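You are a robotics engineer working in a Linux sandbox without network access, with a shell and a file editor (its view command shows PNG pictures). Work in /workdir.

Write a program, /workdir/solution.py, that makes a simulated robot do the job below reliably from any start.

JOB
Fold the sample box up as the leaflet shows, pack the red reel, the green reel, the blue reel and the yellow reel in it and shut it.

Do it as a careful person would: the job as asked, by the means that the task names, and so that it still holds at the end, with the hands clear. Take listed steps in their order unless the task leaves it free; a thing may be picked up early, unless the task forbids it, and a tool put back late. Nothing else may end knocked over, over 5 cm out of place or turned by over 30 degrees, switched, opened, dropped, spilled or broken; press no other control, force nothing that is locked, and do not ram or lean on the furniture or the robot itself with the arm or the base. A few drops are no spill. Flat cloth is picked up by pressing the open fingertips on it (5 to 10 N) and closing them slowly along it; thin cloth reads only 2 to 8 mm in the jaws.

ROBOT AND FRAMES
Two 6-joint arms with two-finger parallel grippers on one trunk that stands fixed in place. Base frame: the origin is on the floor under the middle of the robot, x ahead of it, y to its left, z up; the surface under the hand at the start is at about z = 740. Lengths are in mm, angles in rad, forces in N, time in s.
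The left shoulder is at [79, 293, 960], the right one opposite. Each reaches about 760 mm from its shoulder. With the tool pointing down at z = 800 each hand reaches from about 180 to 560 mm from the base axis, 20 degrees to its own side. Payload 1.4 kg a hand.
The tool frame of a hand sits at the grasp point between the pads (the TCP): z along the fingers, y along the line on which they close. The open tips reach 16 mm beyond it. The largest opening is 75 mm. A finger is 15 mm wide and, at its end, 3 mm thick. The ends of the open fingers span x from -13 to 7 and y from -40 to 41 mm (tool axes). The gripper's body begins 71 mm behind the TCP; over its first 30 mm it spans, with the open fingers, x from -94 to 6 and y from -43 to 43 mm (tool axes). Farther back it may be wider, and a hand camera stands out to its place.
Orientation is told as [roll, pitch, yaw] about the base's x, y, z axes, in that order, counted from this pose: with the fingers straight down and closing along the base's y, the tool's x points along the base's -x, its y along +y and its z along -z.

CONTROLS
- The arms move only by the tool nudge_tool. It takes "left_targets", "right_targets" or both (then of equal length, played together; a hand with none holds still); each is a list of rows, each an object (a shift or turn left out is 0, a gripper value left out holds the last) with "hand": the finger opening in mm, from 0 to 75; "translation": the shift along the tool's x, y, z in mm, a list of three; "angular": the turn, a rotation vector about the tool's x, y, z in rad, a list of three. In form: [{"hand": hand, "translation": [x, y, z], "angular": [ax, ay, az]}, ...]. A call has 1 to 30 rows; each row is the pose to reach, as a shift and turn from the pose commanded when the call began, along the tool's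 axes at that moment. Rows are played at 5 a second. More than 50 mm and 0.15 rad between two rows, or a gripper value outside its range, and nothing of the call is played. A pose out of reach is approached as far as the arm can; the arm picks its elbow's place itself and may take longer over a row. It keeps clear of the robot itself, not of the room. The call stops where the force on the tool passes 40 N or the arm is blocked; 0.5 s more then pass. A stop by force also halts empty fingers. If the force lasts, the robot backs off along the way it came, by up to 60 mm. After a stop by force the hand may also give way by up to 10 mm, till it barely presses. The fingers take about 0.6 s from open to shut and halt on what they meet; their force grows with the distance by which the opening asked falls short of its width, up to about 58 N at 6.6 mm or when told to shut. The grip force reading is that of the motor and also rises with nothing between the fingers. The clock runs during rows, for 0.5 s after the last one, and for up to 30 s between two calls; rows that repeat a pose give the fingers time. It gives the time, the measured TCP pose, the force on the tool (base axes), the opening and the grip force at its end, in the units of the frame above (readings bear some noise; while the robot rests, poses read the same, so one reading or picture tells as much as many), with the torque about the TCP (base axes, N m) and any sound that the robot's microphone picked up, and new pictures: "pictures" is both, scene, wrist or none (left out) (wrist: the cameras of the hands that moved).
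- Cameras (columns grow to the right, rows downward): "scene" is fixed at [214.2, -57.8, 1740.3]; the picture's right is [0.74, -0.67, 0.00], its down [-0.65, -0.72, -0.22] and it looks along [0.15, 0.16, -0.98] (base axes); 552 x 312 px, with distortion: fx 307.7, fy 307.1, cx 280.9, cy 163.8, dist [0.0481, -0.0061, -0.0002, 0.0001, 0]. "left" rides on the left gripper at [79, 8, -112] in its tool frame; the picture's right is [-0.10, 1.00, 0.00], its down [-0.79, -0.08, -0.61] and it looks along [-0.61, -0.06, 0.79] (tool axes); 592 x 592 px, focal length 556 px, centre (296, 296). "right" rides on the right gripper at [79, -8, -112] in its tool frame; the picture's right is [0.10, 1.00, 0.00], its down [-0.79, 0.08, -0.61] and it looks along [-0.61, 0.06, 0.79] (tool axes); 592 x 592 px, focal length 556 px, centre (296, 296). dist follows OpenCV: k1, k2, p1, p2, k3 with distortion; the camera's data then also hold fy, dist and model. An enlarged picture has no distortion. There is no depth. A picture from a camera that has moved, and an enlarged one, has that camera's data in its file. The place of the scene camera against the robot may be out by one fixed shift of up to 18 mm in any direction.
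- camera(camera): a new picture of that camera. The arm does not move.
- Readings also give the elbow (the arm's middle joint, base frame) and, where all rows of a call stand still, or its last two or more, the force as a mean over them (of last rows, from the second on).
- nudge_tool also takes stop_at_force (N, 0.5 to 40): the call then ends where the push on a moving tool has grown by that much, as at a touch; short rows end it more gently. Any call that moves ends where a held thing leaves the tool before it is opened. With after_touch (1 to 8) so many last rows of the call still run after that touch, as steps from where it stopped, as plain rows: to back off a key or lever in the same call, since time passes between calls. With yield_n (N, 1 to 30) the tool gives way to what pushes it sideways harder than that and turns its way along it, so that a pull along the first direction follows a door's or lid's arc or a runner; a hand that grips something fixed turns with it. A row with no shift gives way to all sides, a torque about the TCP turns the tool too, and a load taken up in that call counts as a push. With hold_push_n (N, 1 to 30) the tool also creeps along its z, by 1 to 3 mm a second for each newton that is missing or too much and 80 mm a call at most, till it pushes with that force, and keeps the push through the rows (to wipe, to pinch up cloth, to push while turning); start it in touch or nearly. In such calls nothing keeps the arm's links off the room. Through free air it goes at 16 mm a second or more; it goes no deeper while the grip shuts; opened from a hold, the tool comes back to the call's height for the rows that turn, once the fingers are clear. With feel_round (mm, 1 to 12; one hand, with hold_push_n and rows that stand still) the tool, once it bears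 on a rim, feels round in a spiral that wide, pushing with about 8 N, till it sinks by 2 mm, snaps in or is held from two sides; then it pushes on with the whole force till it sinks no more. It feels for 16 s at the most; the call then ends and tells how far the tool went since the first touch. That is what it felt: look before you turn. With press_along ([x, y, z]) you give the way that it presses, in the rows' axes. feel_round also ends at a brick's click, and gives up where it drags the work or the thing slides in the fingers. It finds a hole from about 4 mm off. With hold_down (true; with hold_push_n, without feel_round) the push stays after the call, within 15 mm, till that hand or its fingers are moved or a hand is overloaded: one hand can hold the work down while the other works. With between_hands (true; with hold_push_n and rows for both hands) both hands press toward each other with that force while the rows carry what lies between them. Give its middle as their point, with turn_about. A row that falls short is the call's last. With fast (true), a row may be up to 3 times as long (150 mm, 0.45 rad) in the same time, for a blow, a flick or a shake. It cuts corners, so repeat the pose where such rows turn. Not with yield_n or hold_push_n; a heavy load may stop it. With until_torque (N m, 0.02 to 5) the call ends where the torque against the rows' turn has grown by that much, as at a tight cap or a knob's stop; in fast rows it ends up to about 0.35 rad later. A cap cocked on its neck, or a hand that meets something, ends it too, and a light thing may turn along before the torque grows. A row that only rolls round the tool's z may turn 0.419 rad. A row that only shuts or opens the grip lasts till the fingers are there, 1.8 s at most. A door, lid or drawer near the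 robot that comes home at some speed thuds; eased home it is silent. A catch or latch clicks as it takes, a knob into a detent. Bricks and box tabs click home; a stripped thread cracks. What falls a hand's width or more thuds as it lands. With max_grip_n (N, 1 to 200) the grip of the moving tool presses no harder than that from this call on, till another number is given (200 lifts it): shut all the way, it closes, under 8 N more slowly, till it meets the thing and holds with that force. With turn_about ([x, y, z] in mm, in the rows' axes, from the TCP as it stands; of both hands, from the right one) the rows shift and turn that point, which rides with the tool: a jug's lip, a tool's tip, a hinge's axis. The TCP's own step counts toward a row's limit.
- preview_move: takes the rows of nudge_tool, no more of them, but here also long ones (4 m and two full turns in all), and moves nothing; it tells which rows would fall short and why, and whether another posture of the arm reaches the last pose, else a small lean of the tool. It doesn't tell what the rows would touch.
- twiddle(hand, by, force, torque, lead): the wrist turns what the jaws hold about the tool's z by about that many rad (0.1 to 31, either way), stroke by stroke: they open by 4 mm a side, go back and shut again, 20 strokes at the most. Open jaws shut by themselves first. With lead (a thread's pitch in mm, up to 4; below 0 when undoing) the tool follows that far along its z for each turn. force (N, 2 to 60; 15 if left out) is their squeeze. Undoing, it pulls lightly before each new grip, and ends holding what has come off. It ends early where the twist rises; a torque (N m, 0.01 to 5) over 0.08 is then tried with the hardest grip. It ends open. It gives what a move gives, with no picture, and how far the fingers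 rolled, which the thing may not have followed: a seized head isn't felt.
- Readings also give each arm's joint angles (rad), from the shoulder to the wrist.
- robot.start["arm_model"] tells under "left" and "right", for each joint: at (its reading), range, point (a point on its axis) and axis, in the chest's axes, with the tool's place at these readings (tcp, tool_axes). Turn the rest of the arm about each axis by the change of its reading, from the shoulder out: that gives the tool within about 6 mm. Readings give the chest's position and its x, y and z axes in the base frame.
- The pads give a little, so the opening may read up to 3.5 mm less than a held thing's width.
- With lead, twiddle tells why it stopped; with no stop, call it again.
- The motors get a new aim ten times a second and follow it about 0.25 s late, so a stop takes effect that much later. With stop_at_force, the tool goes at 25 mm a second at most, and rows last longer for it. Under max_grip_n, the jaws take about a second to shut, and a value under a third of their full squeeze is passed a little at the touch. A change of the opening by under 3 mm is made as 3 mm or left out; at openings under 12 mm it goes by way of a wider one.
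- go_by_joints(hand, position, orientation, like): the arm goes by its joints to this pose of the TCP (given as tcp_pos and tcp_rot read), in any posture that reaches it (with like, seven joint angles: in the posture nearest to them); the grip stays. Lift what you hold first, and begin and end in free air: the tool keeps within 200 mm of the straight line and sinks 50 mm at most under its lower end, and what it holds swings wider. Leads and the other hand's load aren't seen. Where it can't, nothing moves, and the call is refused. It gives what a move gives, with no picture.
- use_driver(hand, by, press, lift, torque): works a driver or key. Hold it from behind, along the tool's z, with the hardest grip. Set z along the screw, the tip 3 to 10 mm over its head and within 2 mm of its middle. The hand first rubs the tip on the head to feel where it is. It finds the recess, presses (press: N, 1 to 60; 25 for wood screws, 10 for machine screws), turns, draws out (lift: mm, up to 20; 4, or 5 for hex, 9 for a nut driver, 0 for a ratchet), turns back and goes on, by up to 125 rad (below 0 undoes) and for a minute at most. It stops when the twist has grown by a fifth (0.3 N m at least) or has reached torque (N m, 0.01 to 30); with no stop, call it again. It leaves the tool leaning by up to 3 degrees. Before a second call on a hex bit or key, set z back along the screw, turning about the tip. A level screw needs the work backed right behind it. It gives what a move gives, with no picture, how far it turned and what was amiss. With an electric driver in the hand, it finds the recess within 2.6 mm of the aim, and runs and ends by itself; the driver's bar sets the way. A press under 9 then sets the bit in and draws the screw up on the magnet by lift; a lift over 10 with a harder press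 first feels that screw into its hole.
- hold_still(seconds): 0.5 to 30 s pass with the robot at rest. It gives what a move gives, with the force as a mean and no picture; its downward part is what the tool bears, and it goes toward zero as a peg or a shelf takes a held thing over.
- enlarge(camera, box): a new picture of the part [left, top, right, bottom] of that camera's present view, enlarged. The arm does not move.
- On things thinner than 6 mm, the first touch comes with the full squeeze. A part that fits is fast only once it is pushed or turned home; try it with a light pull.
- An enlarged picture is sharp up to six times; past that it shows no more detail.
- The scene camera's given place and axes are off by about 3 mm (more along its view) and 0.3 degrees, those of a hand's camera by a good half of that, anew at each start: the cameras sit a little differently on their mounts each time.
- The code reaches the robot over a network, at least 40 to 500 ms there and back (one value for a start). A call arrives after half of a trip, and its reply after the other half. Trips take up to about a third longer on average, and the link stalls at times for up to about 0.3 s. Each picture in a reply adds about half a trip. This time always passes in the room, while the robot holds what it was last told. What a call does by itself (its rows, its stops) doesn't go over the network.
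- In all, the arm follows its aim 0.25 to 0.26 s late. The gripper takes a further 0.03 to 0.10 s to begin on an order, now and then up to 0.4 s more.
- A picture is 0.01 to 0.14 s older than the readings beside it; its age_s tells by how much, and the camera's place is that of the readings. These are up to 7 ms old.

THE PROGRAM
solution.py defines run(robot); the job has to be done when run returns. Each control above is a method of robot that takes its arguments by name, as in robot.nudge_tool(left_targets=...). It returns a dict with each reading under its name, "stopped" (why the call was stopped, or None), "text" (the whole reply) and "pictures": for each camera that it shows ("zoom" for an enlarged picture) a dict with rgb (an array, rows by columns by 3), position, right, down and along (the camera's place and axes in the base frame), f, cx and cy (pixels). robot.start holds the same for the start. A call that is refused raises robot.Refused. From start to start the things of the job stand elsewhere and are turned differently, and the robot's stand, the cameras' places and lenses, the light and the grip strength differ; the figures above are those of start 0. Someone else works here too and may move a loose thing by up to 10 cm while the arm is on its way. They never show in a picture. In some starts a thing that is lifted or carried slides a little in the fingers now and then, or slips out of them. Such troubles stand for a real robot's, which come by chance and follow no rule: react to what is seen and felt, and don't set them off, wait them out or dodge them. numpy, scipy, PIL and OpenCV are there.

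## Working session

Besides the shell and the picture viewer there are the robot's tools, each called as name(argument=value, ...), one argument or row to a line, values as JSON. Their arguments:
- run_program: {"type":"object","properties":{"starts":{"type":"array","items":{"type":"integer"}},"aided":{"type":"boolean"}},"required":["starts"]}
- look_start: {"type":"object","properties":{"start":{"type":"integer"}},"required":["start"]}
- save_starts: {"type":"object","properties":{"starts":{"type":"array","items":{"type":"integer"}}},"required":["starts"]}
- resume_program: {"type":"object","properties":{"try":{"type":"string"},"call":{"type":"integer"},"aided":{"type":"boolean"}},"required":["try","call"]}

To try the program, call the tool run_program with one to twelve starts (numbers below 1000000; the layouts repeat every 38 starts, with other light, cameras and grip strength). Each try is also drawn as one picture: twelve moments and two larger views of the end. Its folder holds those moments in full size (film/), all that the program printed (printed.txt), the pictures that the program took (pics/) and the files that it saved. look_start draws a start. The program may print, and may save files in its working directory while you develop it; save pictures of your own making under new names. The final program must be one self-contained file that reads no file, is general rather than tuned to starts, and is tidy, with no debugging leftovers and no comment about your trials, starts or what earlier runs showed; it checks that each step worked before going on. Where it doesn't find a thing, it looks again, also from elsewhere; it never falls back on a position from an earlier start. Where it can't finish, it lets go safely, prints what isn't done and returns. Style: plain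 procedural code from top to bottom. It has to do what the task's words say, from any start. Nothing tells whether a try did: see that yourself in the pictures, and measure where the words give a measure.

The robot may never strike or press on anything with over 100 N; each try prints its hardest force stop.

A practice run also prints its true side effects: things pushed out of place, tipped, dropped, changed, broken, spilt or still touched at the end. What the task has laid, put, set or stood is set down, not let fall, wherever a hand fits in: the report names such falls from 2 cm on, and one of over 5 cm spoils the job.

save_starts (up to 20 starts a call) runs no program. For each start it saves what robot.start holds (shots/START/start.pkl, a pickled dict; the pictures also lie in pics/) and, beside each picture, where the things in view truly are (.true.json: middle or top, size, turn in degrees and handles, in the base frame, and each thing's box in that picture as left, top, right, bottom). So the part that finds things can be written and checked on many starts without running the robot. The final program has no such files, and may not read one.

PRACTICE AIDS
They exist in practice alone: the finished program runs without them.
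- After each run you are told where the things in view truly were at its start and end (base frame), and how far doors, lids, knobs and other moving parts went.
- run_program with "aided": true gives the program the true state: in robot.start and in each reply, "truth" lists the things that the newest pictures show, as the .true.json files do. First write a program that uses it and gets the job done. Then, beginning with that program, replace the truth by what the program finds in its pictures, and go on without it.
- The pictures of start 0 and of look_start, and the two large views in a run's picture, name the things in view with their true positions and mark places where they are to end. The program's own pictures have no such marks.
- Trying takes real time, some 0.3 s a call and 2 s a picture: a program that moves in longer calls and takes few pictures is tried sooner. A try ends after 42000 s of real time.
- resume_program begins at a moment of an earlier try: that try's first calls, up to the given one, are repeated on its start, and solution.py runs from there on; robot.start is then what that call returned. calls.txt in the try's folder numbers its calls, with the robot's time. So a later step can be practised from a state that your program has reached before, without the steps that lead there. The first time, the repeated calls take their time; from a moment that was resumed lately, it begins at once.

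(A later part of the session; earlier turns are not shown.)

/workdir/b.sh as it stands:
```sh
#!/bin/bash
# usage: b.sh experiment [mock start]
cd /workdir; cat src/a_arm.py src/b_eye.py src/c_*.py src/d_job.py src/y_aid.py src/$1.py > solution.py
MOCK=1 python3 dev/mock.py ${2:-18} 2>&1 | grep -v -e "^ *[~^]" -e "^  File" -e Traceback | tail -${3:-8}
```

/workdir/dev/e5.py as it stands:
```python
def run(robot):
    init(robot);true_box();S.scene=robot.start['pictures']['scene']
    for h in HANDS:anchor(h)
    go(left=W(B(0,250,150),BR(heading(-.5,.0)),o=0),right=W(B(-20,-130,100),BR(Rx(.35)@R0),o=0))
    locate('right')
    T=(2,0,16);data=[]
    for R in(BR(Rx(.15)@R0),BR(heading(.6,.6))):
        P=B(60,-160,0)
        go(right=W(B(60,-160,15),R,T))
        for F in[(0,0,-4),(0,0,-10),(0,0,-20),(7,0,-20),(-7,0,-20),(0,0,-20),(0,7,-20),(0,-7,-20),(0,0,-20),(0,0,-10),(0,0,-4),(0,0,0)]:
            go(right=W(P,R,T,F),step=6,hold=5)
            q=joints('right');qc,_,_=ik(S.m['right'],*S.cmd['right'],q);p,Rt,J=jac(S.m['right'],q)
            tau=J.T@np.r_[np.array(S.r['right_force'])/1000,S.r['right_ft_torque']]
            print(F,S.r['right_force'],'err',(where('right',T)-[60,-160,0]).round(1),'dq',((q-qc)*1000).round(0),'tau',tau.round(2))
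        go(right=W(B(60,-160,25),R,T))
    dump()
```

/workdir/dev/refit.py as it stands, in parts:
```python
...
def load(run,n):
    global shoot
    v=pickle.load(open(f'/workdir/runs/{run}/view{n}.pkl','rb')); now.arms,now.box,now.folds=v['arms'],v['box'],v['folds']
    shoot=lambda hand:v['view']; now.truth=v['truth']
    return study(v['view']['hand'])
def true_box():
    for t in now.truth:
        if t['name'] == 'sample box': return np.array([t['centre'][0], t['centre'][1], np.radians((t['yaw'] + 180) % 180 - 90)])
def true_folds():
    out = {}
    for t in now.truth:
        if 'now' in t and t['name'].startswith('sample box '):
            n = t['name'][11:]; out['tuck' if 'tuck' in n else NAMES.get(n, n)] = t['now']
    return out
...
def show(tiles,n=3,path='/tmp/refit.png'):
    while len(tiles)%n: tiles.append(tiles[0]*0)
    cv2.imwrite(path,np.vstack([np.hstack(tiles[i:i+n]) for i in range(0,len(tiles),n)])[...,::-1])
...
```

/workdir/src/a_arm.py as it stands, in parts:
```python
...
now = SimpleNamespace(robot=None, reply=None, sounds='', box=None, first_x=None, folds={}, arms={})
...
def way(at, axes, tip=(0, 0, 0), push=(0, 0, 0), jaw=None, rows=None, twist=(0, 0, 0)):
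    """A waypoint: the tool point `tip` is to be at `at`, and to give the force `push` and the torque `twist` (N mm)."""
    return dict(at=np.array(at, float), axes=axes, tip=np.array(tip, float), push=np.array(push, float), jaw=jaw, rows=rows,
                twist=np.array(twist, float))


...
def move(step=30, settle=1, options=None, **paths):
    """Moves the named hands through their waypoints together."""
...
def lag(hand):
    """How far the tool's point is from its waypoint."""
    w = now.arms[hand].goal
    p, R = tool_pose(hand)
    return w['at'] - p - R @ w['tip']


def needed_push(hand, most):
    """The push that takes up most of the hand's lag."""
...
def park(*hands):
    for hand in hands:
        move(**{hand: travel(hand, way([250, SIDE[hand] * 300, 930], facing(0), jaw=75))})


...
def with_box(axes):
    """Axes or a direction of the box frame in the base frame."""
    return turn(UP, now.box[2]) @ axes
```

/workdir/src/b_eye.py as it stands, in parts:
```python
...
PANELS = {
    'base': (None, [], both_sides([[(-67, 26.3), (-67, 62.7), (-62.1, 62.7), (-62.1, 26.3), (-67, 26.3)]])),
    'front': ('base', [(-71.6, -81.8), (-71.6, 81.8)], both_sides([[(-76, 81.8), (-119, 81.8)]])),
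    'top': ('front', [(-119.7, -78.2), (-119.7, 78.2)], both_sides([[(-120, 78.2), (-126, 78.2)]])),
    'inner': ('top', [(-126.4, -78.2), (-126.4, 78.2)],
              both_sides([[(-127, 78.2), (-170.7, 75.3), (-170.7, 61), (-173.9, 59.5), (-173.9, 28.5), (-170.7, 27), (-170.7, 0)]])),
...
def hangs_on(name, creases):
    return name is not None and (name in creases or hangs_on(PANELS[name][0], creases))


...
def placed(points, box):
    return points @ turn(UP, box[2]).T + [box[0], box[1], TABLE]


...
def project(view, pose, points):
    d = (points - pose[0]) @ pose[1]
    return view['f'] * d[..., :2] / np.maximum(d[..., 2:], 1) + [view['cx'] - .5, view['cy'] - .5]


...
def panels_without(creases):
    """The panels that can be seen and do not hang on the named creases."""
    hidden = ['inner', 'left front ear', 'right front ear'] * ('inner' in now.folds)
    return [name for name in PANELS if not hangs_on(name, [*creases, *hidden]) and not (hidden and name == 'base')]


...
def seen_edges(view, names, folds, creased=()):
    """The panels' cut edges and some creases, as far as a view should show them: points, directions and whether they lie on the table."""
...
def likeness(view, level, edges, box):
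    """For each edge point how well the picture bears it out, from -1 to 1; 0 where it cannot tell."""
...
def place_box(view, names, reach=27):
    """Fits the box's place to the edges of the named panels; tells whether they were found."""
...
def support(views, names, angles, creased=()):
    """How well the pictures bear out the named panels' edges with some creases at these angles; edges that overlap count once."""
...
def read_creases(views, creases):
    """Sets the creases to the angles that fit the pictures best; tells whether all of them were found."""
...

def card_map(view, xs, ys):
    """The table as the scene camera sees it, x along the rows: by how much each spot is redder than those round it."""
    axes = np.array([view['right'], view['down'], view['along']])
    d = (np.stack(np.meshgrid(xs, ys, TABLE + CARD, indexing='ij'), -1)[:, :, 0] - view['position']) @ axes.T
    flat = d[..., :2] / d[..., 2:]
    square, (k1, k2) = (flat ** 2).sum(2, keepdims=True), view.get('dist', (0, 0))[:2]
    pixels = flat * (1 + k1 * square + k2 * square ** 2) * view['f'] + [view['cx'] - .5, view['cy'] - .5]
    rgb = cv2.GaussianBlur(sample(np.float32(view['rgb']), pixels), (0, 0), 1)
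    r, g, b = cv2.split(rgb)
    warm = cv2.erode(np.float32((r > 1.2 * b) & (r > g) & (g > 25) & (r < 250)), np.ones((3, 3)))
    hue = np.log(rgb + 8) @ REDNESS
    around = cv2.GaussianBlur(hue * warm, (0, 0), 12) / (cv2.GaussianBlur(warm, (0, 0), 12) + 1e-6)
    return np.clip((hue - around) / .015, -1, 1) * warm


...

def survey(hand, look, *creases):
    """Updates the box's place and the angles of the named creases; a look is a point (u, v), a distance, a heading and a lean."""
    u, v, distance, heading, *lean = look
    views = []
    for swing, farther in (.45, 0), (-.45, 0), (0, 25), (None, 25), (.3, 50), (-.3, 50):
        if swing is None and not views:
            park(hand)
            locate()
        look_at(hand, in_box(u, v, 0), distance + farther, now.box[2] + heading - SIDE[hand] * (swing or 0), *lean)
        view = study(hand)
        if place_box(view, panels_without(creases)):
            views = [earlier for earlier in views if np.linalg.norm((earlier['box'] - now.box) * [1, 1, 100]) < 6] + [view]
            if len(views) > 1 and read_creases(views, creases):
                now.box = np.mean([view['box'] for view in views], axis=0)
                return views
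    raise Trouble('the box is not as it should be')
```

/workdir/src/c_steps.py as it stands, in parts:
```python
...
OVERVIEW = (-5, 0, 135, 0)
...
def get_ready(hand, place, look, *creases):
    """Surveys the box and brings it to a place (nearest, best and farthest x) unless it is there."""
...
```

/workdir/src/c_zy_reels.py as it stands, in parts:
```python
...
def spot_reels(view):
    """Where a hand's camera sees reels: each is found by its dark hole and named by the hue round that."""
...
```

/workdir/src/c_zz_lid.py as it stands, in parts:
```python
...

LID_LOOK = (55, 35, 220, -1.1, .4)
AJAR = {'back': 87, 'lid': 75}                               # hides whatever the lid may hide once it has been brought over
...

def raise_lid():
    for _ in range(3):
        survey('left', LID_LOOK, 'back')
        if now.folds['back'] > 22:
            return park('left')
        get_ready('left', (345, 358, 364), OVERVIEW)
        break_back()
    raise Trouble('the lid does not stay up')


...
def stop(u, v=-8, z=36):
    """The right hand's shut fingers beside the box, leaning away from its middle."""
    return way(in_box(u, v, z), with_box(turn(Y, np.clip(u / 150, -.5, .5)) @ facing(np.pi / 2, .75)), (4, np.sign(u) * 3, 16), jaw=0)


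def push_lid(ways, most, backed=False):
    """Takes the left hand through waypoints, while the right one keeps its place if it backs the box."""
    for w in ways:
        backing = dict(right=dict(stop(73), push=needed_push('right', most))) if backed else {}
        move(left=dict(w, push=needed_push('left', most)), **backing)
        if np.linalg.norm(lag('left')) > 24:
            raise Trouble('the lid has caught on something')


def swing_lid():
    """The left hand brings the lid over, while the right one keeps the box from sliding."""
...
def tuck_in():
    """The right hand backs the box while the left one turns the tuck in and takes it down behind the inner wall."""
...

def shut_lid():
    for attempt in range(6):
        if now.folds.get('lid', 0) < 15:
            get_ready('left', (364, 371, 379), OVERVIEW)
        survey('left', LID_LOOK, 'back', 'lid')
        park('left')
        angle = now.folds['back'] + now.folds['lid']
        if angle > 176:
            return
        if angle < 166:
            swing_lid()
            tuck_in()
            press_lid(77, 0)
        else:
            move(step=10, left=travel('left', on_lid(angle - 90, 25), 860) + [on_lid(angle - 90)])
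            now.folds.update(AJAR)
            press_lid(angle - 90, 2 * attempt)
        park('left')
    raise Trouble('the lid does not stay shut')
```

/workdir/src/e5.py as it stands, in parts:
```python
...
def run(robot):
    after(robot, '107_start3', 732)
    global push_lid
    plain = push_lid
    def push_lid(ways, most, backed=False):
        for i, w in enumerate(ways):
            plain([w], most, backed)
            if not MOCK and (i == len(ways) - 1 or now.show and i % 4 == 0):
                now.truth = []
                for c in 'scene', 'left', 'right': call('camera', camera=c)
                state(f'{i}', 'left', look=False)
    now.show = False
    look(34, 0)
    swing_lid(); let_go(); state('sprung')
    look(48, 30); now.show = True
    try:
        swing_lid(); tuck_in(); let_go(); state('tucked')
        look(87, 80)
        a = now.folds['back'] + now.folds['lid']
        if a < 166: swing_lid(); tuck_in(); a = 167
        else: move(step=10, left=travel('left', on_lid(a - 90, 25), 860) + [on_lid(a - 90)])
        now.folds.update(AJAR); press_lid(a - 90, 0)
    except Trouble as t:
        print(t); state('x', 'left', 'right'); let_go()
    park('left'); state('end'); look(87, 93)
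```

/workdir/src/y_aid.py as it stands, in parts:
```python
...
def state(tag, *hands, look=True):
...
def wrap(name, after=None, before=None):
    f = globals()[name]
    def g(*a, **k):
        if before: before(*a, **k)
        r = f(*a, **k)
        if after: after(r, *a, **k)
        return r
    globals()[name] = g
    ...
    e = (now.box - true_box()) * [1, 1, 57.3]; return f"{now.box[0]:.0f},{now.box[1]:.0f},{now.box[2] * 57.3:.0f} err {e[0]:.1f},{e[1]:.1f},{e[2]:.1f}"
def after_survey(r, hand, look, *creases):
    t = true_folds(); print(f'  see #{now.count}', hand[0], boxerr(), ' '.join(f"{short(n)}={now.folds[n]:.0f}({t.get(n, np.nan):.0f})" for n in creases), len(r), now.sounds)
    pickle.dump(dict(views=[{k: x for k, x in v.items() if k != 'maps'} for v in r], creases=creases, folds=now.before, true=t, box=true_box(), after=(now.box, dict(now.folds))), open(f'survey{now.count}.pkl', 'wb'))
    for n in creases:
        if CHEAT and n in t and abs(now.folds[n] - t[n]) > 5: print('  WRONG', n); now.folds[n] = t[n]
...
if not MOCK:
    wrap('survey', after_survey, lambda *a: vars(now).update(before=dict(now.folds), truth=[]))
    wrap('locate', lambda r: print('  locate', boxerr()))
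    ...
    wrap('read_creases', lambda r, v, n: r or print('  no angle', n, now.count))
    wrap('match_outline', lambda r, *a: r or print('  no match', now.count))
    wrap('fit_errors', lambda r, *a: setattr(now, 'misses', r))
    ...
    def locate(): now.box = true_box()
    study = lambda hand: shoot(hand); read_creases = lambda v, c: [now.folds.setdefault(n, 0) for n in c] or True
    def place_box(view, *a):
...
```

View /tmp/refit.png

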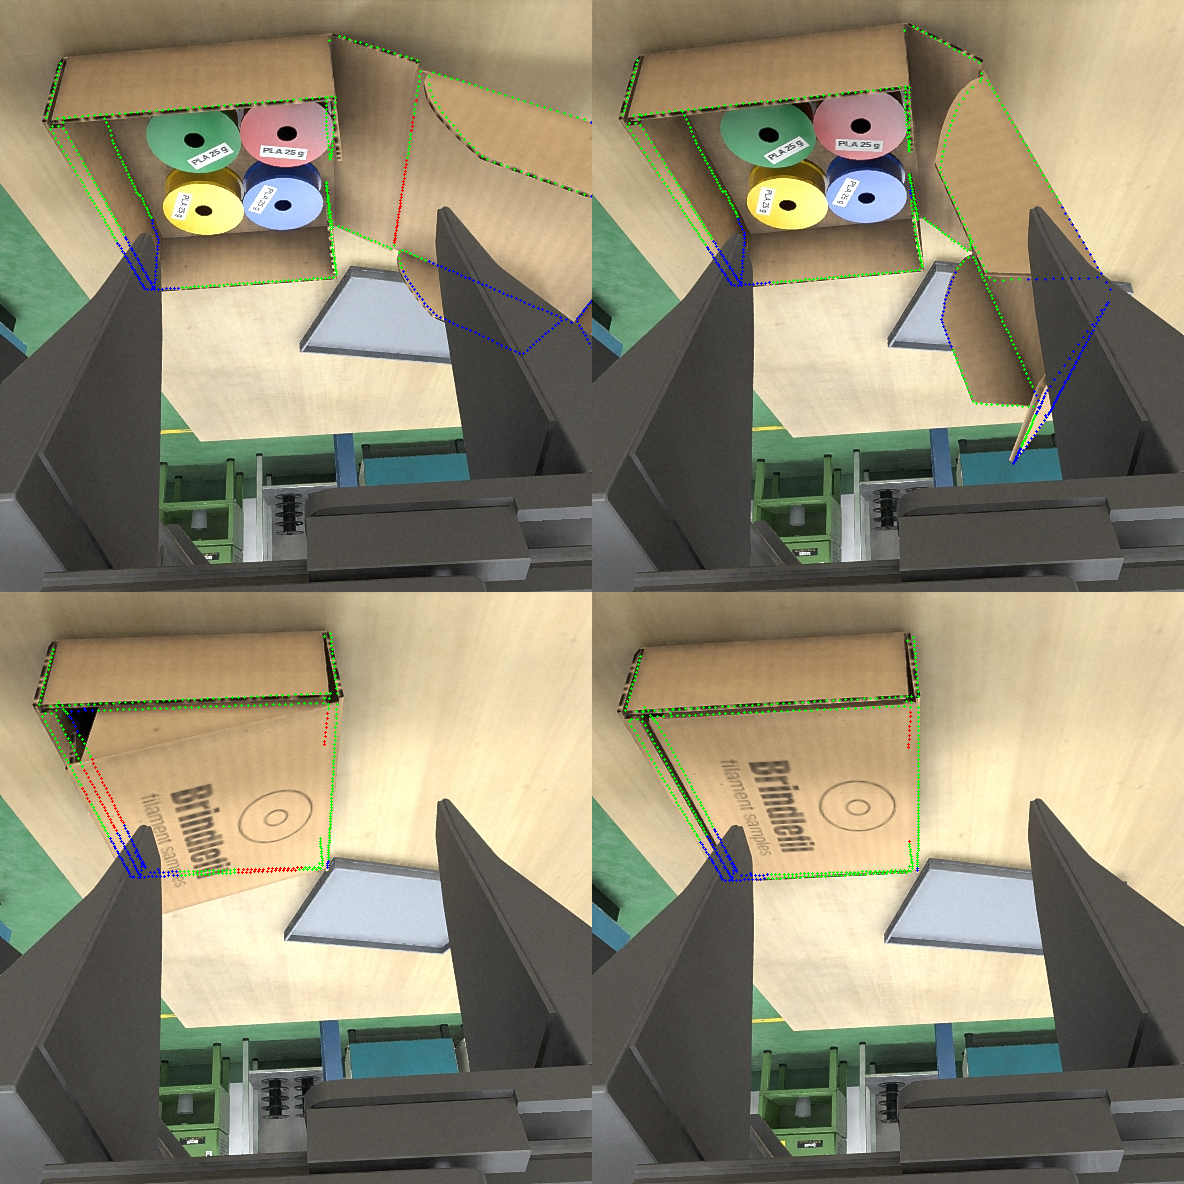

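```bash
cd /workdir; cat > dev/lidfit.py <<'E'
exec(open('/workdir/dev/refit.py').read().split("if __name__")[0])
tiles=[]
for run,n in [a.split(':') for a in sys.argv[1:]]:
    v=load(glob.glob(f'/workdir/runs/{run}*')[0].split('/')[-1],n); t=true_folds(); now.folds.update(back=87,lid=75)
    if os.environ.get('BOX'): now.box=true_box()+[4,-4.5,-.017]; ok=None
    else: ok=place_box(v,panels_without(['back']))
    v['box']=now.box; t0=time.time()
    G=[(b,a-b) for b in range(24,60,3) for a in range(b,b+60,2)]+[(87,l) for l in range(51,98,2)]
    names=[k for k in PANELS if hangs_on(k,['back'])]
    for creased in ('tuck','right wing'),('right wing',):
        S=np.array([support([v],names,dict(back=b,lid=l),creased) for b,l in G]); o=np.argsort(-S); A=np.array(G).sum(1)
        far=[k for k in o if abs(A[k]-A[o[0]])>8][:2]
        print(run,n,ok,((now.box-true_box())*[1,1,57.3]).round(1),'true',t.get('back'),t.get('lid'),[(G[k],round(float(S[k]),1)) for k in [*o[:2],*far]],round(float(np.median(S)),1),round(time.time()-t0))
    now.folds.update(back=G[o[0]][0],lid=G[o[0]][1])
    im=np.array(v['rgb']).copy(); e=seen_edges(v,names,now.folds,creased); s=likeness(v,1,e,now.box)
    for p,k in zip(project(v,v['pose'],placed(e[:,:3],now.box)),s):
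        if abs(p).max()<2000: cv2.circle(im,tuple(int(round(x)) for x in p),1,(0,255,0) if k>0 else (255,0,0) if k<0 else (0,0,255),-1)
    tiles.append(im)
show(tiles,2)
E
sed -i '1s/^/import os\n/' dev/lidfit.py; time BOX=1 python3 dev/lidfit.py 109:735 109:737 109:801 109:803 109:925 109:927 109:929 109:1011 109:1013 109:1015
```

```text
109 735 None [ 4.  -4.5 -1. ] true 34.1 -0.6 [((33, 0), 18.8), ((33, 2), 18.2), ((24, 18), 11.5), ((87, 87), 9.4)] 2.3 1
109 735 None [ 4.  -4.5 -1. ] true 34.1 -0.6 [((33, 0), 18.8), ((33, 2), 18.2), ((24, 18), 11.5), ((39, 58), 8.9)] 2.4 2
109 737 None [ 4.  -4.5 -1. ] true 34.1 -0.6 [((30, 6), 18.9), ((33, 2), 18.9), ((87, 65), 17.3), ((87, 69), 16.7)] 3.7 1
109 737 None [ 4.  -4.5 -1. ] true 34.1 -0.6 [((87, 63), 17.1), ((87, 65), 16.6), ((33, 0), 15.7), ((30, 4), 15.5)] 4.5 2
109 801 None [ 4.  -4.5 -1. ] true 46.3 30.2 [((45, 34), 24.4), ((42, 38), 23.1), ((39, 54), 13.8), ((36, 58), 13.4)] 3.6 1
109 801 None [ 4.  -4.5 -1. ] true 46.3 30.2 [((45, 34), 24.4), ((42, 38), 23.1), ((39, 54), 13.4), ((42, 50), 13.0)] 3.6 2
109 803 None [ 4.  -4.5 -1. ] true 46.3 30.2 [((42, 34), 37.4), ((45, 32), 37.4), ((57, 10), 25.5), ((51, 16), 24.2)] 11.2 1
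109 803 None [ 4.  -4.5 -1. ] true 46.3 30.2 [((42, 34), 33.2), ((45, 32), 32.7), ((57, 10), 22.0), ((27, 58), 21.0)] 9.8 2
109 925 None [ 4.  -4.5 -1. ] true 85.8 78.8 [((87, 77), 10.5), ((87, 87), 10.1), ((87, 87), 10.1), ((87, 61), 7.3)] -4.4 1
109 925 None [ 4.  -4.5 -1. ] true 85.8 78.8 [((87, 77), 9.9), ((87, 87), 9.8), ((87, 87), 9.8), ((87, 61), 7.2)] -4.4 2
109 927 None [ 4.  -4.5 -1. ] true 85.8 78.8 [((87, 77), 26.9), ((87, 79), 21.3), ((87, 65), 20.5), ((87, 63), 16.3)] -5.0 1
109 927 None [ 4.  -4.5 -1. ] true 85.8 78.8 [((87, 65), 17.1), ((87, 71), 16.8), ((87, 77), 16.3), ((87, 75), 13.9)] -4.6 2
109 929 None [ 4.  -4.5 -1. ] true 85.8 78.8 [((87, 77), 13.1), ((87, 79), 12.3), ((87, 95), 11.9), ((87, 93), 11.8)] -7.6 1
109 929 None [ 4.  -4.5 -1. ] true 85.8 78.8 [((87, 77), 8.5), ((87, 95), 7.9), ((87, 95), 7.9), ((87, 93), 7.5)] -7.0 2
109 1011 None [ 4.  -4.5 -1. ] true 87.3 92.3 [((87, 91), 15.5), ((87, 89), 15.3), ((87, 63), 10.4), ((87, 61), 9.8)] -5.1 1
109 1011 None [ 4.  -4.5 -1. ] true 87.3 92.3 [((87, 63), 10.8), ((87, 91), 10.4), ((87, 91), 10.4), ((87, 93), 10.2)] -5.0 2
109 1013 None [ 4.  -4.5 -1. ] true 87.3 92.3 [((87, 63), 24.6), ((87, 61), 23.0), ((87, 93), 20.5), ((87, 91), 18.8)] -5.8 1
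109 1013 None [ 4.  -4.5 -1. ] true 87.3 92.3 [((87, 63), 21.4), ((87, 61), 19.9), ((87, 91), 11.6), ((87, 89), 11.2)] -5.2 2
109 1015 None [ 4.  -4.5 -1. ] true 87.3 92.3 [((87, 93), 21.8), ((87, 91), 20.0), ((87, 53), 11.6), ((87, 51), 11.3)] -8.0 1
109 1015 None [ 4.  -4.5 -1. ] true 87.3 92.3 [((87, 93), 14.9), ((87, 95), 13.5), ((87, 51), 11.4), ((87, 53), 11.2)] -7.3 2
real	0m24.569s
user	0m24.634s
sys	0m0.076s
```

```bash
cd /workdir; python3 - <<'E'
import re
p='src/b_eye.py'; s=open(p).read()
s=s.replace('''def card_map(view, xs, ys):''','''def read_lid(views, creases):
    """Sets the back wall and the lid to the state that fits the pictures best: open, or held down by the tuck."""
    states = [dict(back=back, lid=lid) for back in range(0, 60, 3) for lid in range(0, min(2 * back + 1, 50), 2)]
    states += [dict(back=87, lid=lid) for lid in range(73, 98, 2)]
    names = [name for name in PANELS if hangs_on(name, creases)]
    scores = np.array([support(views, names, state, ('tuck', 'right wing')) for state in states])
    if scores.max() < np.median(scores) + 10:
        return False
    now.folds.update(states[scores.argmax()])
    return True


def card_map(view, xs, ys):''')
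s=s.replace("if len(views) > 1 and read_creases(views, creases):","if len(views) > 1 and (read_lid if 'lid' in creases else read_creases)(views, creases):")
open(p,'w').write(s)
p='src/c_zz_lid.py'; s=open(p).read()
s=s.replace("LID_LOOK = (55, 35, 220, -1.1, .4)","LID_LOOK = (10, 50, 220, -1.15, .4)")
s=s.replace('''        survey('left', LID_LOOK, 'back')
''','''        survey('left', LID_LOOK, 'back', 'lid')
''')
s=s.replace('''        backing = dict(right=dict(stop(73), push=needed_push('right', most))) if backed else {}
        move(left=dict(w, push=needed_push('left', most)), **backing)
''','''        paths = dict(left=dict(w, push=needed_push('left', most)))
        if backed:
            paths['right'] = dict(stop(73), push=needed_push('right', most))
            paths['left']['at'] = w['at'] - with_box(X) * np.clip(lag('right') @ with_box(X), -8, 0)
        move(**paths)
''')
s=s.replace('''"""Takes the left hand through waypoints, while the right one keeps its place if it backs the box."""''','''"""Takes the left hand through waypoints; where the right one backs the box, they follow as far as that one gives way."""''')
s=s.replace('''        if now.folds.get('lid', 0) < 15:
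            get_ready('left', (364, 371, 379), OVERVIEW)
        survey('left', LID_LOOK, 'back', 'lid')
        park('left')
''','''        if now.folds['lid'] < 15:
            get_ready('left', (364, 371, 379), OVERVIEW)
        else:
            survey('left', LID_LOOK, 'back', 'lid')
        park('left')
''')
open(p,'w').write(s)
p='src/y_aid.py'; s=open(p).read()
s=s.replace("""    wrap('match_outline',""","""    wrap('read_lid', lambda r, v, n: r or print('  no lid', now.count))
    wrap('match_outline',""")
s=s.replace("read_creases = lambda v, c:","read_lid = read_creases = lambda v, c:")
open(p,'w').write(s)
p='src/e5.py'; s=open(p).read()
s=s.replace("state(f'{i}', 'left', look=False)","state(f'{i}', 'left', 'right', look=False)")
s=s.replace("""        a = now.folds['back'] + now.folds['lid']
        if a < 166: swing_lid(); tuck_in(); a = 167
        else: move""","""        a = now.folds['back'] + now.folds['lid']
        if a < 160: swing_lid(); tuck_in(); a = 167
        else: move""")
open(p,'w').write(s)
E
./b.sh e5 3 12
```

```text
   room right 853 0.029 [ 444. -162.  914.] [ 0.18  0.81  1.    1.51  0.91 -1.02]
mock ok 153 calls
```

resume_program(
  try="107_start3",
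  call=732,
  aided=true,
)

```text
start 3: the program ran to its end; ended at 2044 s after 231 calls; force stops 0; side effects: none; picture: runs/110_start3/film.png
truly, at the start (base frame, mm): sample box middle [421.0, 24.0, 741.0], turned -106.0 degrees; reel middle [497.0, 382.0, 754.0], turned -3.0 degrees; sample box inside top [423.0, 24.0, 743.0], turned -106.0 degrees; reel middle [502.0, 472.0, 754.0], turned -3.0 degrees; reel middle [479.0, -225.0, 754.0], turned -111.0 degrees; reel middle [563.0, -257.0, 754.0], turned -111.0 degrees; sample box right front ear middle [298.0, -50.0, 741.0], turned to -0.0 degrees (shut 90.0, open 0.0); sample box right side middle [392.0, -77.0, 741.0], turned to -0.0 degrees (shut 90.0, open 0.0); sample box left front ear middle [357.0, 153.0, 741.0], turned to -0.0 degrees (shut 90.0, open 0.0); sample box front wall middle [329.0, 51.0, 741.0], turned to -0.0 degrees (shut 90.0, open 0.0); sample box right back ear middle [483.0, -104.0, 741.0], turned to 0.0 degrees (shut 90.0, open 0.0); sample box wall top middle [303.0, 59.0, 741.0], turned to -0.0 degrees (shut 90.0, open 0.0); sample box inner wall middle [277.0, 66.0, 741.0], turned to 0.0 degrees (shut 90.0, open 0.0); sample box left side middle [451.0, 126.0, 741.0], turned to -0.0 degrees (shut 90.0, open 0.0); sample box back wall middle [513.0, -3.0, 741.0], turned to -0.0 degrees (shut 90.0, open 0.0); second sample tray middle [521.0, -241.0, 746.0], turned -111.0 degrees
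truly, at the end (base frame, mm): sample box middle [366.0, 5.0, 741.0], turned -92.0 degrees; sample box inside top [368.0, 5.0, 743.0], turned -92.0 degrees; sample box right side middle [363.0, -77.0, 766.0], turned to 89.3 degrees (shut 90.0, open 0.0); sample box left front ear middle [299.0, 59.0, 766.0], turned to 89.6 degrees (shut 90.0, open 0.0); sample box left side middle [369.0, 86.0, 766.0], turned to 89.8 degrees (shut 90.0, open 0.0); sample box left lid wing middle [373.0, 82.0, 771.0], turned to 90.2 degrees (shut 90.0, open 0.0); second sample tray middle [520.0, -244.0, 746.0], turned -110.0 degrees; sample box wall top middle [297.0, 7.0, 790.0], turned to 86.8 degrees (shut 90.0, open 0.0); sample box front wall middle [294.0, 7.0, 766.0], turned to 89.4 degrees (shut 90.0, open 0.0); sample box lid flap middle [306.0, 7.0, 769.0], turned to 86.6 degrees (shut 90.0, open 0.0); sample box inner wall middle [301.0, 7.0, 766.0], turned to 92.4 degrees (shut 90.0, open 0.0); first sample tray middle [500.0, 427.0, 746.0], turned -3.0 degrees; sample box lid middle [373.0, 5.0, 789.0], turned to 93.0 degrees (shut 90.0, open 0.0); sample box back wall middle [439.0, 2.0, 766.0], turned to 87.4 degrees (shut 90.0, open 0.0)
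truly, parts that move: sample box right front ear turns from 90 (shut) to 0 (open) degrees: -0 at the start, -0 to 89.6 on the way, 89.6 at the end; sample box right side turns from 90 (shut) to 0 (open) degrees: -0 at the start, -0 to 89.3 on the way, 89.3 at the end; sample box left front ear turns from 90 (shut) to 0 (open) degrees: -0 at the start, -0 to 89.6 on the way, 89.6 at the end; sample box front wall turns from 90 (shut) to 0 (open) degrees: -0 at the start, -0 to 89.4 on the way, 89.4 at the end; sample box right back ear turns from 90 (shut) to 0 (open) degrees: 0 at the start, 0 to 93.1 on the way, 89.2 at the end; sample box wall top turns from 90 (shut) to 0 (open) degrees: -0 at the start, -0 to 86.8 on the way, 86.8 at the end; sample box inner wall turns from 90 (shut) to 0 (open) degrees: 0 at the start, 0 to 92.4 on the way, 92.4 at the end; sample box left side turns from 90 (shut) to 0 (open) degrees: -0 at the start, -0 to 90 on the way, 89.8 at the end
 rw=93 top=87 tuck=57 
7 #790 l e[0,-1,2] F[2,1,2] o61.8 g1 r e[1,0,-1] F[2,1,-3] o0.3 g0 | 369,8,741 y1 t0 lid=61 
sprung #799 | 369,8,741 y1 t0 lid=30 
  see #803 l 373,4,-1 err 3.9,-4.4,-1.6 back=87(46) lid=87(30) 2 
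  WRONG back
  WRONG lid
0 #813 l e[1,1,0] F[5,-2,1] o61.9 g0 r e[-1,-1,-3] F[-2,-1,1] o0.0 g0 | 370,8,741 y1 t0  
4 #820 l e[-1,-1,1] F[7,-2,1] o61.9 g0 r e[-1,-1,-3] F[-2,-2,1] o0.0 g0 | 370,8,741 y1 t0 lid=33 
8 #827 l e[0,0,0] F[6,-1,0] o61.9 g1 r e[0,0,-3] F[-2,-2,2] o0.0 g0 | 370,8,741 y1 t0 lid=37 
12 #834 l e[-1,0,-1] F[5,-1,1] o61.9 g0 r e[0,-1,-3] F[-3,-2,2] o0.0 g0 | 370,8,741 y1 t0 lid=42 
16 #841 l e[0,0,1] F[4,-2,0] o61.9 g0 r e[-1,-1,-3] F[-2,-2,1] o0.0 g0 | 370,8,741 y1 t0 lid=47 
17 #845 l e[1,-1,1] F[5,-1,1] o61.9 g0 r e[-1,-1,-3] F[-2,-1,2] o0.0 g0 | 370,8,741 y1 t0 lid=49 
0 #850 l e[0,0,0] F[6,-2,0] o61.9 g0 r e[0,-2,-3] F[1,2,-3] o0.0 g0 | 370,8,741 y1 t0  
4 #857 l e[2,-2,1] F[4,-2,0] o61.9 g0 r e[0,-2,-3] F[2,3,-2] o0.0 g0 | 370,8,741 y1 t0 lid=53 
7 #863 l e[-1,1,-1] F[3,0,2] o61.9 g0 r e[0,-2,-2] F[1,3,-2] o0.0 g0 | 370,8,741 y1 t0 lid=63 
0 #869 l e[-3,-1,-3] F[-6,1,1] o42.9 g0 r e[-1,-1,-4] F[8,1,-1] o0.0 g0 | 367,8,741 y2 t0 lid=66 rbe=93 
3 #875 l e[1,0,1] F[-5,1,1] o54.9 g0 r e[-2,-1,-4] F[8,2,-1] o0.0 g0 | 367,8,741 y2 t0 lid=63 
0 #879 l e[-4,1,0] F[3,-1,0] o54.9 g0 r e[-2,-1,-4] F[2,1,-2] o0.0 g0 | 367,8,741 y2 t0 lid=65 tuck=59 
4 #886 l e[-3,1,-1] F[3,-1,0] o46.1 g0 r e[2,0,0] F[3,1,-1] o0.0 g0 | 369,8,741 y2 t0 back=85 lid=73 rbe=89 tuck=72 
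8 #893 l e[-7,1,-2] F[0,1,1] o34.1 g2 r e[5,2,2] F[6,2,0] o0.0 g0 | 373,7,741 y1 t0 tuck=98 
10 #898 l e[-3,2,-1] F[-1,1,1] o37.2 g2 r e[5,2,2] F[8,2,0] o0.0 g0 | 374,7,741 y1 t0 tuck=102 
0 #902 l e[-1,1,2] F[-3,2,3] o37.3 g1 r e[5,1,2] F[6,1,1] o0.0 g0 | 374,7,741 y1 t0 tuck=105 
4 #909 l e[-3,1,-4] F[-2,2,3] o37.3 g1 r e[2,-1,2] F[2,-1,1] o0.0 g0 | 372,6,741 y0 t0 back=88 lid=80 
5 #913 l e[-2,2,-4] F[0,0,-1] o37.3 g2 r e[3,-1,1] F[10,2,0] o0.0 g0 | 372,6,741 y0 t0  
tucked #924 | 366,5,741 y-2 t0 back=86 lid=78 tuck=92 
  see #928 l 371,0,-3 err 4.7,-4.7,-0.9 back=87(86) lid=77(78) 2 
0 #935 l e[1,1,2] F[1,0,2] o65.0 g0 r e[1,-1,0] F[-2,2,0] o74.6 g0 | 366,5,741 y-2 t0  
4 #942 l e[0,1,-1] F[-1,2,2] o65.0 g0 r e[1,-1,0] F[-1,1,0] o74.6 g0 | 366,5,741 y-2 t0 lid=86 
8 #949 l e[0,0,-1] F[-1,2,2] o65.0 g0 r e[1,-1,0] F[-1,1,0] o74.6 g0 | 366,5,741 y-2 t0 lid=92 tuck=87 
end #954 | 366,5,741 y-2 t0  
  see #962 l 373,-1,-2 err 7.1,-6.1,-0.0 back=87(87) lid=95(93) 2
```

```bash
cd /workdir; ls runs/110_start3/view*; grep -e "see #" -e "no fit" -e "no lid" runs/110_start3/printed.txt; cat > dev/lidfit.py <<'E'
import os
exec(open('/workdir/dev/refit.py').read().split("if __name__")[0])
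exec(open('/workdir/src/c_zy_reels.py').read())
tiles=[]
for run,n in [a.split(':') for a in sys.argv[1:]]:
    v=load(glob.glob(f'/workdir/runs/{run}*')[0].split('/')[-1],n); t=true_folds(); now.folds.update(back=87,lid=75)
    ok=place_box(v,panels_without(['back']))
    v['box']=now.box; t0=time.time()
    G=[(b,l) for b in range(0,60,3) for l in range(0,min(2*b+1,50),2)]+[(87,l) for l in range(73,98,2)]
    for names,creased in (([k for k in PANELS if hangs_on(k,['back'])],('tuck','right wing')),(panels_without([])+['inner'],('tuck','right wing','top','inner'))):
        S=np.array([support([v],names,dict(back=b,lid=l),creased) for b,l in G]); o=np.argsort(-S); A=np.array(G).sum(1)
        far=[k for k in o if abs(A[k]-A[o[0]])>8][:2]
        print(run,n,ok,((now.box-true_box())*[1,1,57.3]).round(1),'true',t.get('back'),t.get('lid'),[(G[k],round(float(S[k]),1)) for k in [*o[:2],*far]],round(float(np.median(S)),1),round(time.time()-t0),list(spot_reels(v)))
    now.folds.update(back=G[o[0]][0],lid=G[o[0]][1])
    im=np.array(v['rgb']).copy(); e=seen_edges(v,names,now.folds,creased); s=likeness(v,1,e,now.box)
    for p,k in zip(project(v,v['pose'],placed(e[:,:3],now.box)),s):
        if abs(p).max()<2000: cv2.circle(im,tuple(int(round(x)) for x in p),1,(0,255,0) if k>0 else (255,0,0) if k<0 else (0,0,255),-1)
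    tiles.append(im[::1,::1])
show([cv2.resize(t,(444,444),interpolation=cv2.INTER_AREA) for t in tiles],4)
E
python3 dev/lidfit.py $(ls runs/110_start3/view* | sed 's/.*view\([0-9]*\).pkl/110:\1/')
```

```text
runs/110_start3/view735.pkl
runs/110_start3/view737.pkl
runs/110_start3/view801.pkl
runs/110_start3/view803.pkl
runs/110_start3/view926.pkl
runs/110_start3/view928.pkl
runs/110_start3/view956.pkl
runs/110_start3/view958.pkl
runs/110_start3/view960.pkl
runs/110_start3/view962.pkl
  see #737 l 373,3,-0 err 5.6,-4.1,-0.4 back=87(34) lid=91(-1) 2 
  see #803 l 373,4,-1 err 3.9,-4.4,-1.6 back=87(46) lid=87(30) 2 
  see #928 l 371,0,-3 err 4.7,-4.7,-0.9 back=87(86) lid=77(78) 2 
  see #962 l 373,-1,-2 err 7.1,-6.1,-0.0 back=87(87) lid=95(93) 2 
110 735 True [ 1.1 -3.8 -1.3] true 34.1 -0.6 [((33, 0), 13.0), ((30, 4), 13.0), ((24, 18), 10.6), ((21, 22), 10.3)] 2.4 1 ['blue', 'red', 'green']
110 735 True [ 1.1 -3.8 -1.3] true 34.1 -0.6 [((33, 0), 50.4), ((30, 4), 50.3), ((24, 18), 48.0), ((21, 22), 47.8)] 39.7 5 ['blue', 'red', 'green']
110 737 True [ 3.6 -4.7 -1.4] true 34.1 -0.6 [((87, 89), 17.9), ((87, 91), 17.2), ((87, 73), 12.3), ((33, 0), 12.2)] 3.7 1 ['blue', 'yellow', 'red', 'green']
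110 737 True [ 3.6 -4.7 -1.4] true 34.1 -0.6 [((33, 0), 58.3), ((27, 10), 58.2), ((18, 24), 56.7), ((18, 26), 56.2)] 49.7 5 ['blue', 'yellow', 'red', 'green']
110 801 True [ 3.3 -3.9 -1.7] true 46.3 29.8 [((87, 87), 10.8), ((45, 34), 10.2), ((45, 34), 10.2), ((42, 40), 10.0)] 2.0 1 ['blue', 'green', 'red']
110 801 True [ 3.3 -3.9 -1.7] true 46.3 29.8 [((45, 34), 50.9), ((42, 40), 50.7), ((39, 2), 47.6), ((39, 0), 47.3)] 42.3 5 ['blue', 'green', 'red']
110 803 True [ 4.5 -4.9 -1.4] true 46.3 29.8 [((45, 32), 18.8), ((42, 34), 18.8), ((87, 89), 18.4), ((87, 91), 17.7)] 5.7 1 ['blue', 'yellow', 'green', 'red']
110 803 True [ 4.5 -4.9 -1.4] true 46.3 29.8 [((45, 32), 65.8), ((42, 34), 65.8), ((54, 14), 63.5), ((57, 10), 63.1)] 52.6 5 ['blue', 'yellow', 'green', 'red']
110 926 True [ 4.2 -4.1 -0.7] true 85.8 78.3 [((87, 77), 11.4), ((87, 79), 10.5), ((87, 87), 9.9), ((87, 89), 8.4)] -4.3 1 []
110 926 True [ 4.2 -4.1 -0.7] true 85.8 78.3 [((87, 77), 36.2), ((87, 79), 35.3), ((87, 87), 33.1), ((87, 97), 33.1)] 24.8 5 []
110 928 True [ 5.1 -5.3 -1.1] true 85.8 78.3 [((87, 77), 18.0), ((87, 97), 17.4), ((87, 97), 17.4), ((87, 95), 16.1)] -1.9 1 []
110 928 True [ 5.1 -5.3 -1.1] true 85.8 78.3 [((87, 97), 49.7), ((87, 95), 49.6), ((87, 87), 44.0), ((57, 2), 36.8)] 33.7 4 []
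110 956 True [ 3.5 -5.  -1.2] true 87.4 93.0 [((87, 91), 17.1), ((87, 93), 16.7), ((87, 81), 7.6), ((87, 73), 7.1)] -4.8 1 []
110 956 True [ 3.5 -5.  -1.2] true 87.4 93.0 [((87, 93), 46.4), ((87, 91), 46.1), ((57, 34), 35.4), ((57, 32), 35.3)] 32.0 5 []
110 958 True [15.7 -8.3  2.1] true 87.4 93.0 [((87, 73), 17.0), ((87, 75), 16.7), ((87, 83), 9.7), ((87, 85), 6.9)] -3.8 1 []
110 958 True [15.7 -8.3  2.1] true 87.4 93.0 [((87, 97), 40.5), ((87, 95), 40.3), ((87, 73), 40.1), ((87, 75), 38.8)] 34.5 5 []
110 960 True [ 7.3 -6.3  0.2] true 87.4 93.0 [((87, 95), 16.3), ((87, 93), 15.0), ((87, 73), 8.0), ((87, 75), 6.7)] -5.0 1 []
110 960 True [ 7.3 -6.3  0.2] true 87.4 93.0 [((87, 97), 47.0), ((87, 95), 46.5), ((87, 87), 36.4), ((54, 0), 32.3)] 30.4 5 []
110 962 True [ 6.9 -5.9 -0.2] true 87.4 93.0 [((87, 95), 16.9), ((87, 93), 15.6), ((87, 73), 6.8), ((87, 75), 5.5)] -4.9 1 []
110 962 True [ 6.9 -5.9 -0.2] true 87.4 93.0 [((87, 97), 46.3), ((87, 95), 45.8), ((87, 87), 33.7), ((54, 0), 31.1)] 28.9 5 []
```

View /tmp/refit.png

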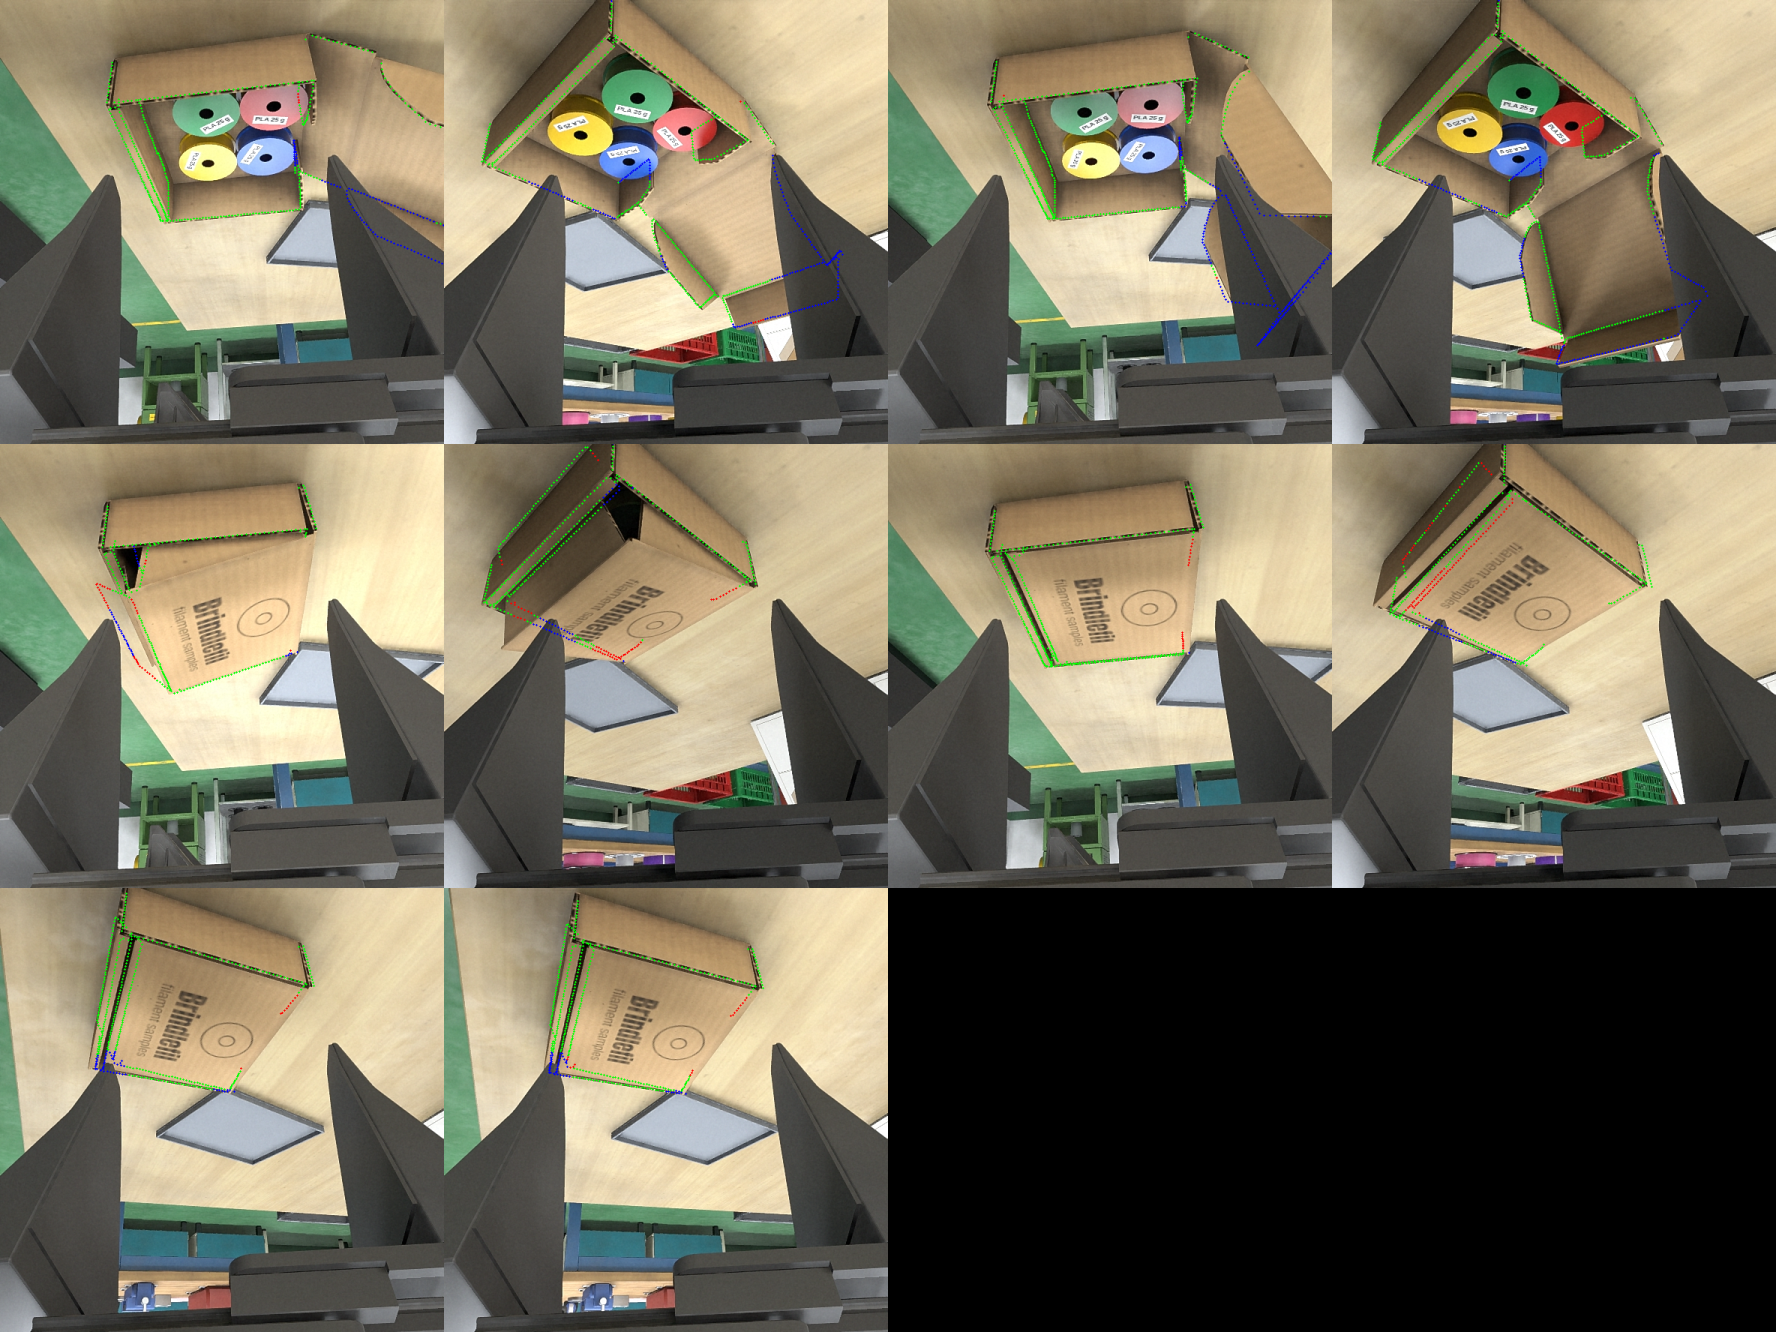

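```bash
cd /workdir; python3 - <<'E'
import re
p='src/b_eye.py'; s=open(p).read()
a=s.index('def read_lid'); b=s.index('def card_map')
s=s[:a]+s[b:]
s=s.replace("def survey(hand, look, *creases):","def survey(hand, look, *creases, read=None):")
s=s.replace("(read_lid if 'lid' in creases else read_creases)(views, creases)","(read or read_creases)(views, creases)")
open(p,'w').write(s)
p='src/c_zz_lid.py'; s=open(p).read()
s=s.replace("LID_LOOK = (10, 50, 220, -1.15, .4)","LID_LOOK = (20, 48, 220, -1.15, .4)")
s=s.replace('''def raise_lid():
    for _ in range(3):
        survey('left', LID_LOOK, 'back', 'lid')
''','''def raise_lid():
    now.folds['lid'] = 0
    for _ in range(3):
        survey('left', LID_LOOK, 'back')
''')
s=s.replace('''def shut_lid():''','''def read_lid(views, creases):
    """Sets the back wall and the lid to the state that fits the pictures best: open if reels show, else held by the tuck."""
    if max(len(spot_reels(view)) for view in views) > 1:
        tuck, states = {}, [dict(back=back, lid=lid) for back in range(24, 60, 3) for lid in range(0, 50, 2)]
    else:
        tuck, states = dict(tuck=90), [dict(back=87, lid=lid) for lid in range(73, 98, 2)]
    names = [name for name in PANELS if hangs_on(name, creases)]
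    scores = np.array([support(views, names, {**state, **tuck}, ('tuck', 'right wing')) for state in states])
    if scores.max() < np.median(scores) + 6:
        return False
    now.folds.update(states[scores.argmax()])
    return True


def shut_lid():''')
s=s.replace("""            survey('left', LID_LOOK, 'back', 'lid')
        park('left')""","""            survey('left', LID_LOOK, 'back', 'lid', read=read_lid)
        park('left')""")
open(p,'w').write(s)
p='src/y_aid.py'; s=open(p).read()
s=s.replace("def after_survey(r, hand, look, *creases):","def after_survey(r, hand, look, *creases, **k):").replace("wrap('survey', after_survey, lambda *a: vars","wrap('survey', after_survey, lambda *a, **k: vars")
open(p,'w').write(s)
p='src/e5.py'; s=open(p).read()
s=s.replace("survey('left', LID_LOOK, 'back', 'lid')","survey('left', LID_LOOK, 'back', 'lid', read=read_lid)")
open(p,'w').write(s)
E
cat > dev/lidfit2.py <<'E'
import os
exec(open('/workdir/dev/refit.py').read().split("if __name__")[0])
exec(open('/workdir/src/c_zy_reels.py').read()); exec(open('/workdir/src/c_zz_lid.py').read())
_s=support
def support(*a):
    r=_s(*a); log.append((round(float(r),1),a[2]['back'],a[2]['lid'])); return r
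for arg in sys.argv[1:]:
    run,ns=arg.split(':'); views=[]; log=[]
    for n in ns.split(','):
        v=load(glob.glob(f'/workdir/runs/{run}*')[0].split('/')[-1],n); t=true_folds(); now.folds.update(back=87,lid=75)
        if place_box(v,panels_without(['back'])): views.append(v)
    ok=read_lid(views,('back','lid')); log.sort(reverse=True)
    print(arg,len(views),ok,t.get('back'),t.get('lid'),log[:2],[l for l in log if abs(l[1]+l[2]-log[0][1]-log[0][2])>7][:2],log[len(log)//2][0])
E
python3 dev/lidfit2.py 110:735,737 110:801,803 110:926,928 110:956,960 110:960,962 110:956,958; ./b.sh e0 3 12
```

```text
110:735,737 2 True 34.1 -0.6 [(25.2, 33, 0), (25.0, 30, 4)] [(20.4, 24, 18), (20.2, 27, 14)] 5.4
110:801,803 2 True 46.3 29.8 [(27.6, 45, 34), (27.5, 45, 32)] [(23.3, 51, 20), (22.7, 54, 16)] 9.6
110:926,928 2 True 85.8 78.3 [(39.0, 87, 77), (31.0, 87, 75)] [(15.9, 87, 97), (14.2, 87, 95)] 14.2
110:956,960 2 True 87.4 93.0 [(29.6, 87, 93), (29.6, 87, 91)] [(20.6, 87, 85), (18.8, 87, 73)] 18.8
110:960,962 2 True 87.4 93.0 [(29.2, 87, 93), (27.3, 87, 91)] [(18.1, 87, 73), (17.7, 87, 85)] 18.1
110:956,958 2 False 87.4 93.0 [(19.3, 87, 93), (18.6, 87, 77)] [(18.6, 87, 77), (17.5, 87, 73)] 16.5
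   room right 1358 0.011 [ 461. -110.  810.] [ 0.2   1.21  0.73  1.52  0.73 -1.31]
   room right 1382 0.011 [ 461. -110.  810.] [ 0.2   1.18  0.75  1.52  0.75 -1.31]
   room right 1383 0.029 [ 411. -207.  942.] [ 0.11  0.63  1.18  1.51  1.09 -0.75]
   room right 1405 0.011 [ 461. -110.  810.] [ 0.2   1.21  0.73  1.52  0.73 -1.31]
   room right 1429 0.011 [ 461. -110.  810.] [ 0.2   1.18  0.75  1.52  0.75 -1.31]
   room right 1430 0.029 [ 411. -207.  942.] [ 0.11  0.63  1.18  1.51  1.09 -0.75]
   room right 1452 0.011 [ 461. -110.  810.] [ 0.2   1.21  0.73  1.52  0.73 -1.31]
   room right 1476 0.011 [ 461. -110.  810.] [ 0.2   1.18  0.75  1.52  0.75 -1.31]
   room right 1477 0.029 [ 411. -207.  942.] [ 0.11  0.63  1.18  1.51  1.09 -0.75]
Trying to shut the lid: the lid does not stay shut.
Not done: shut the lid.
mock ok 1496 calls
```

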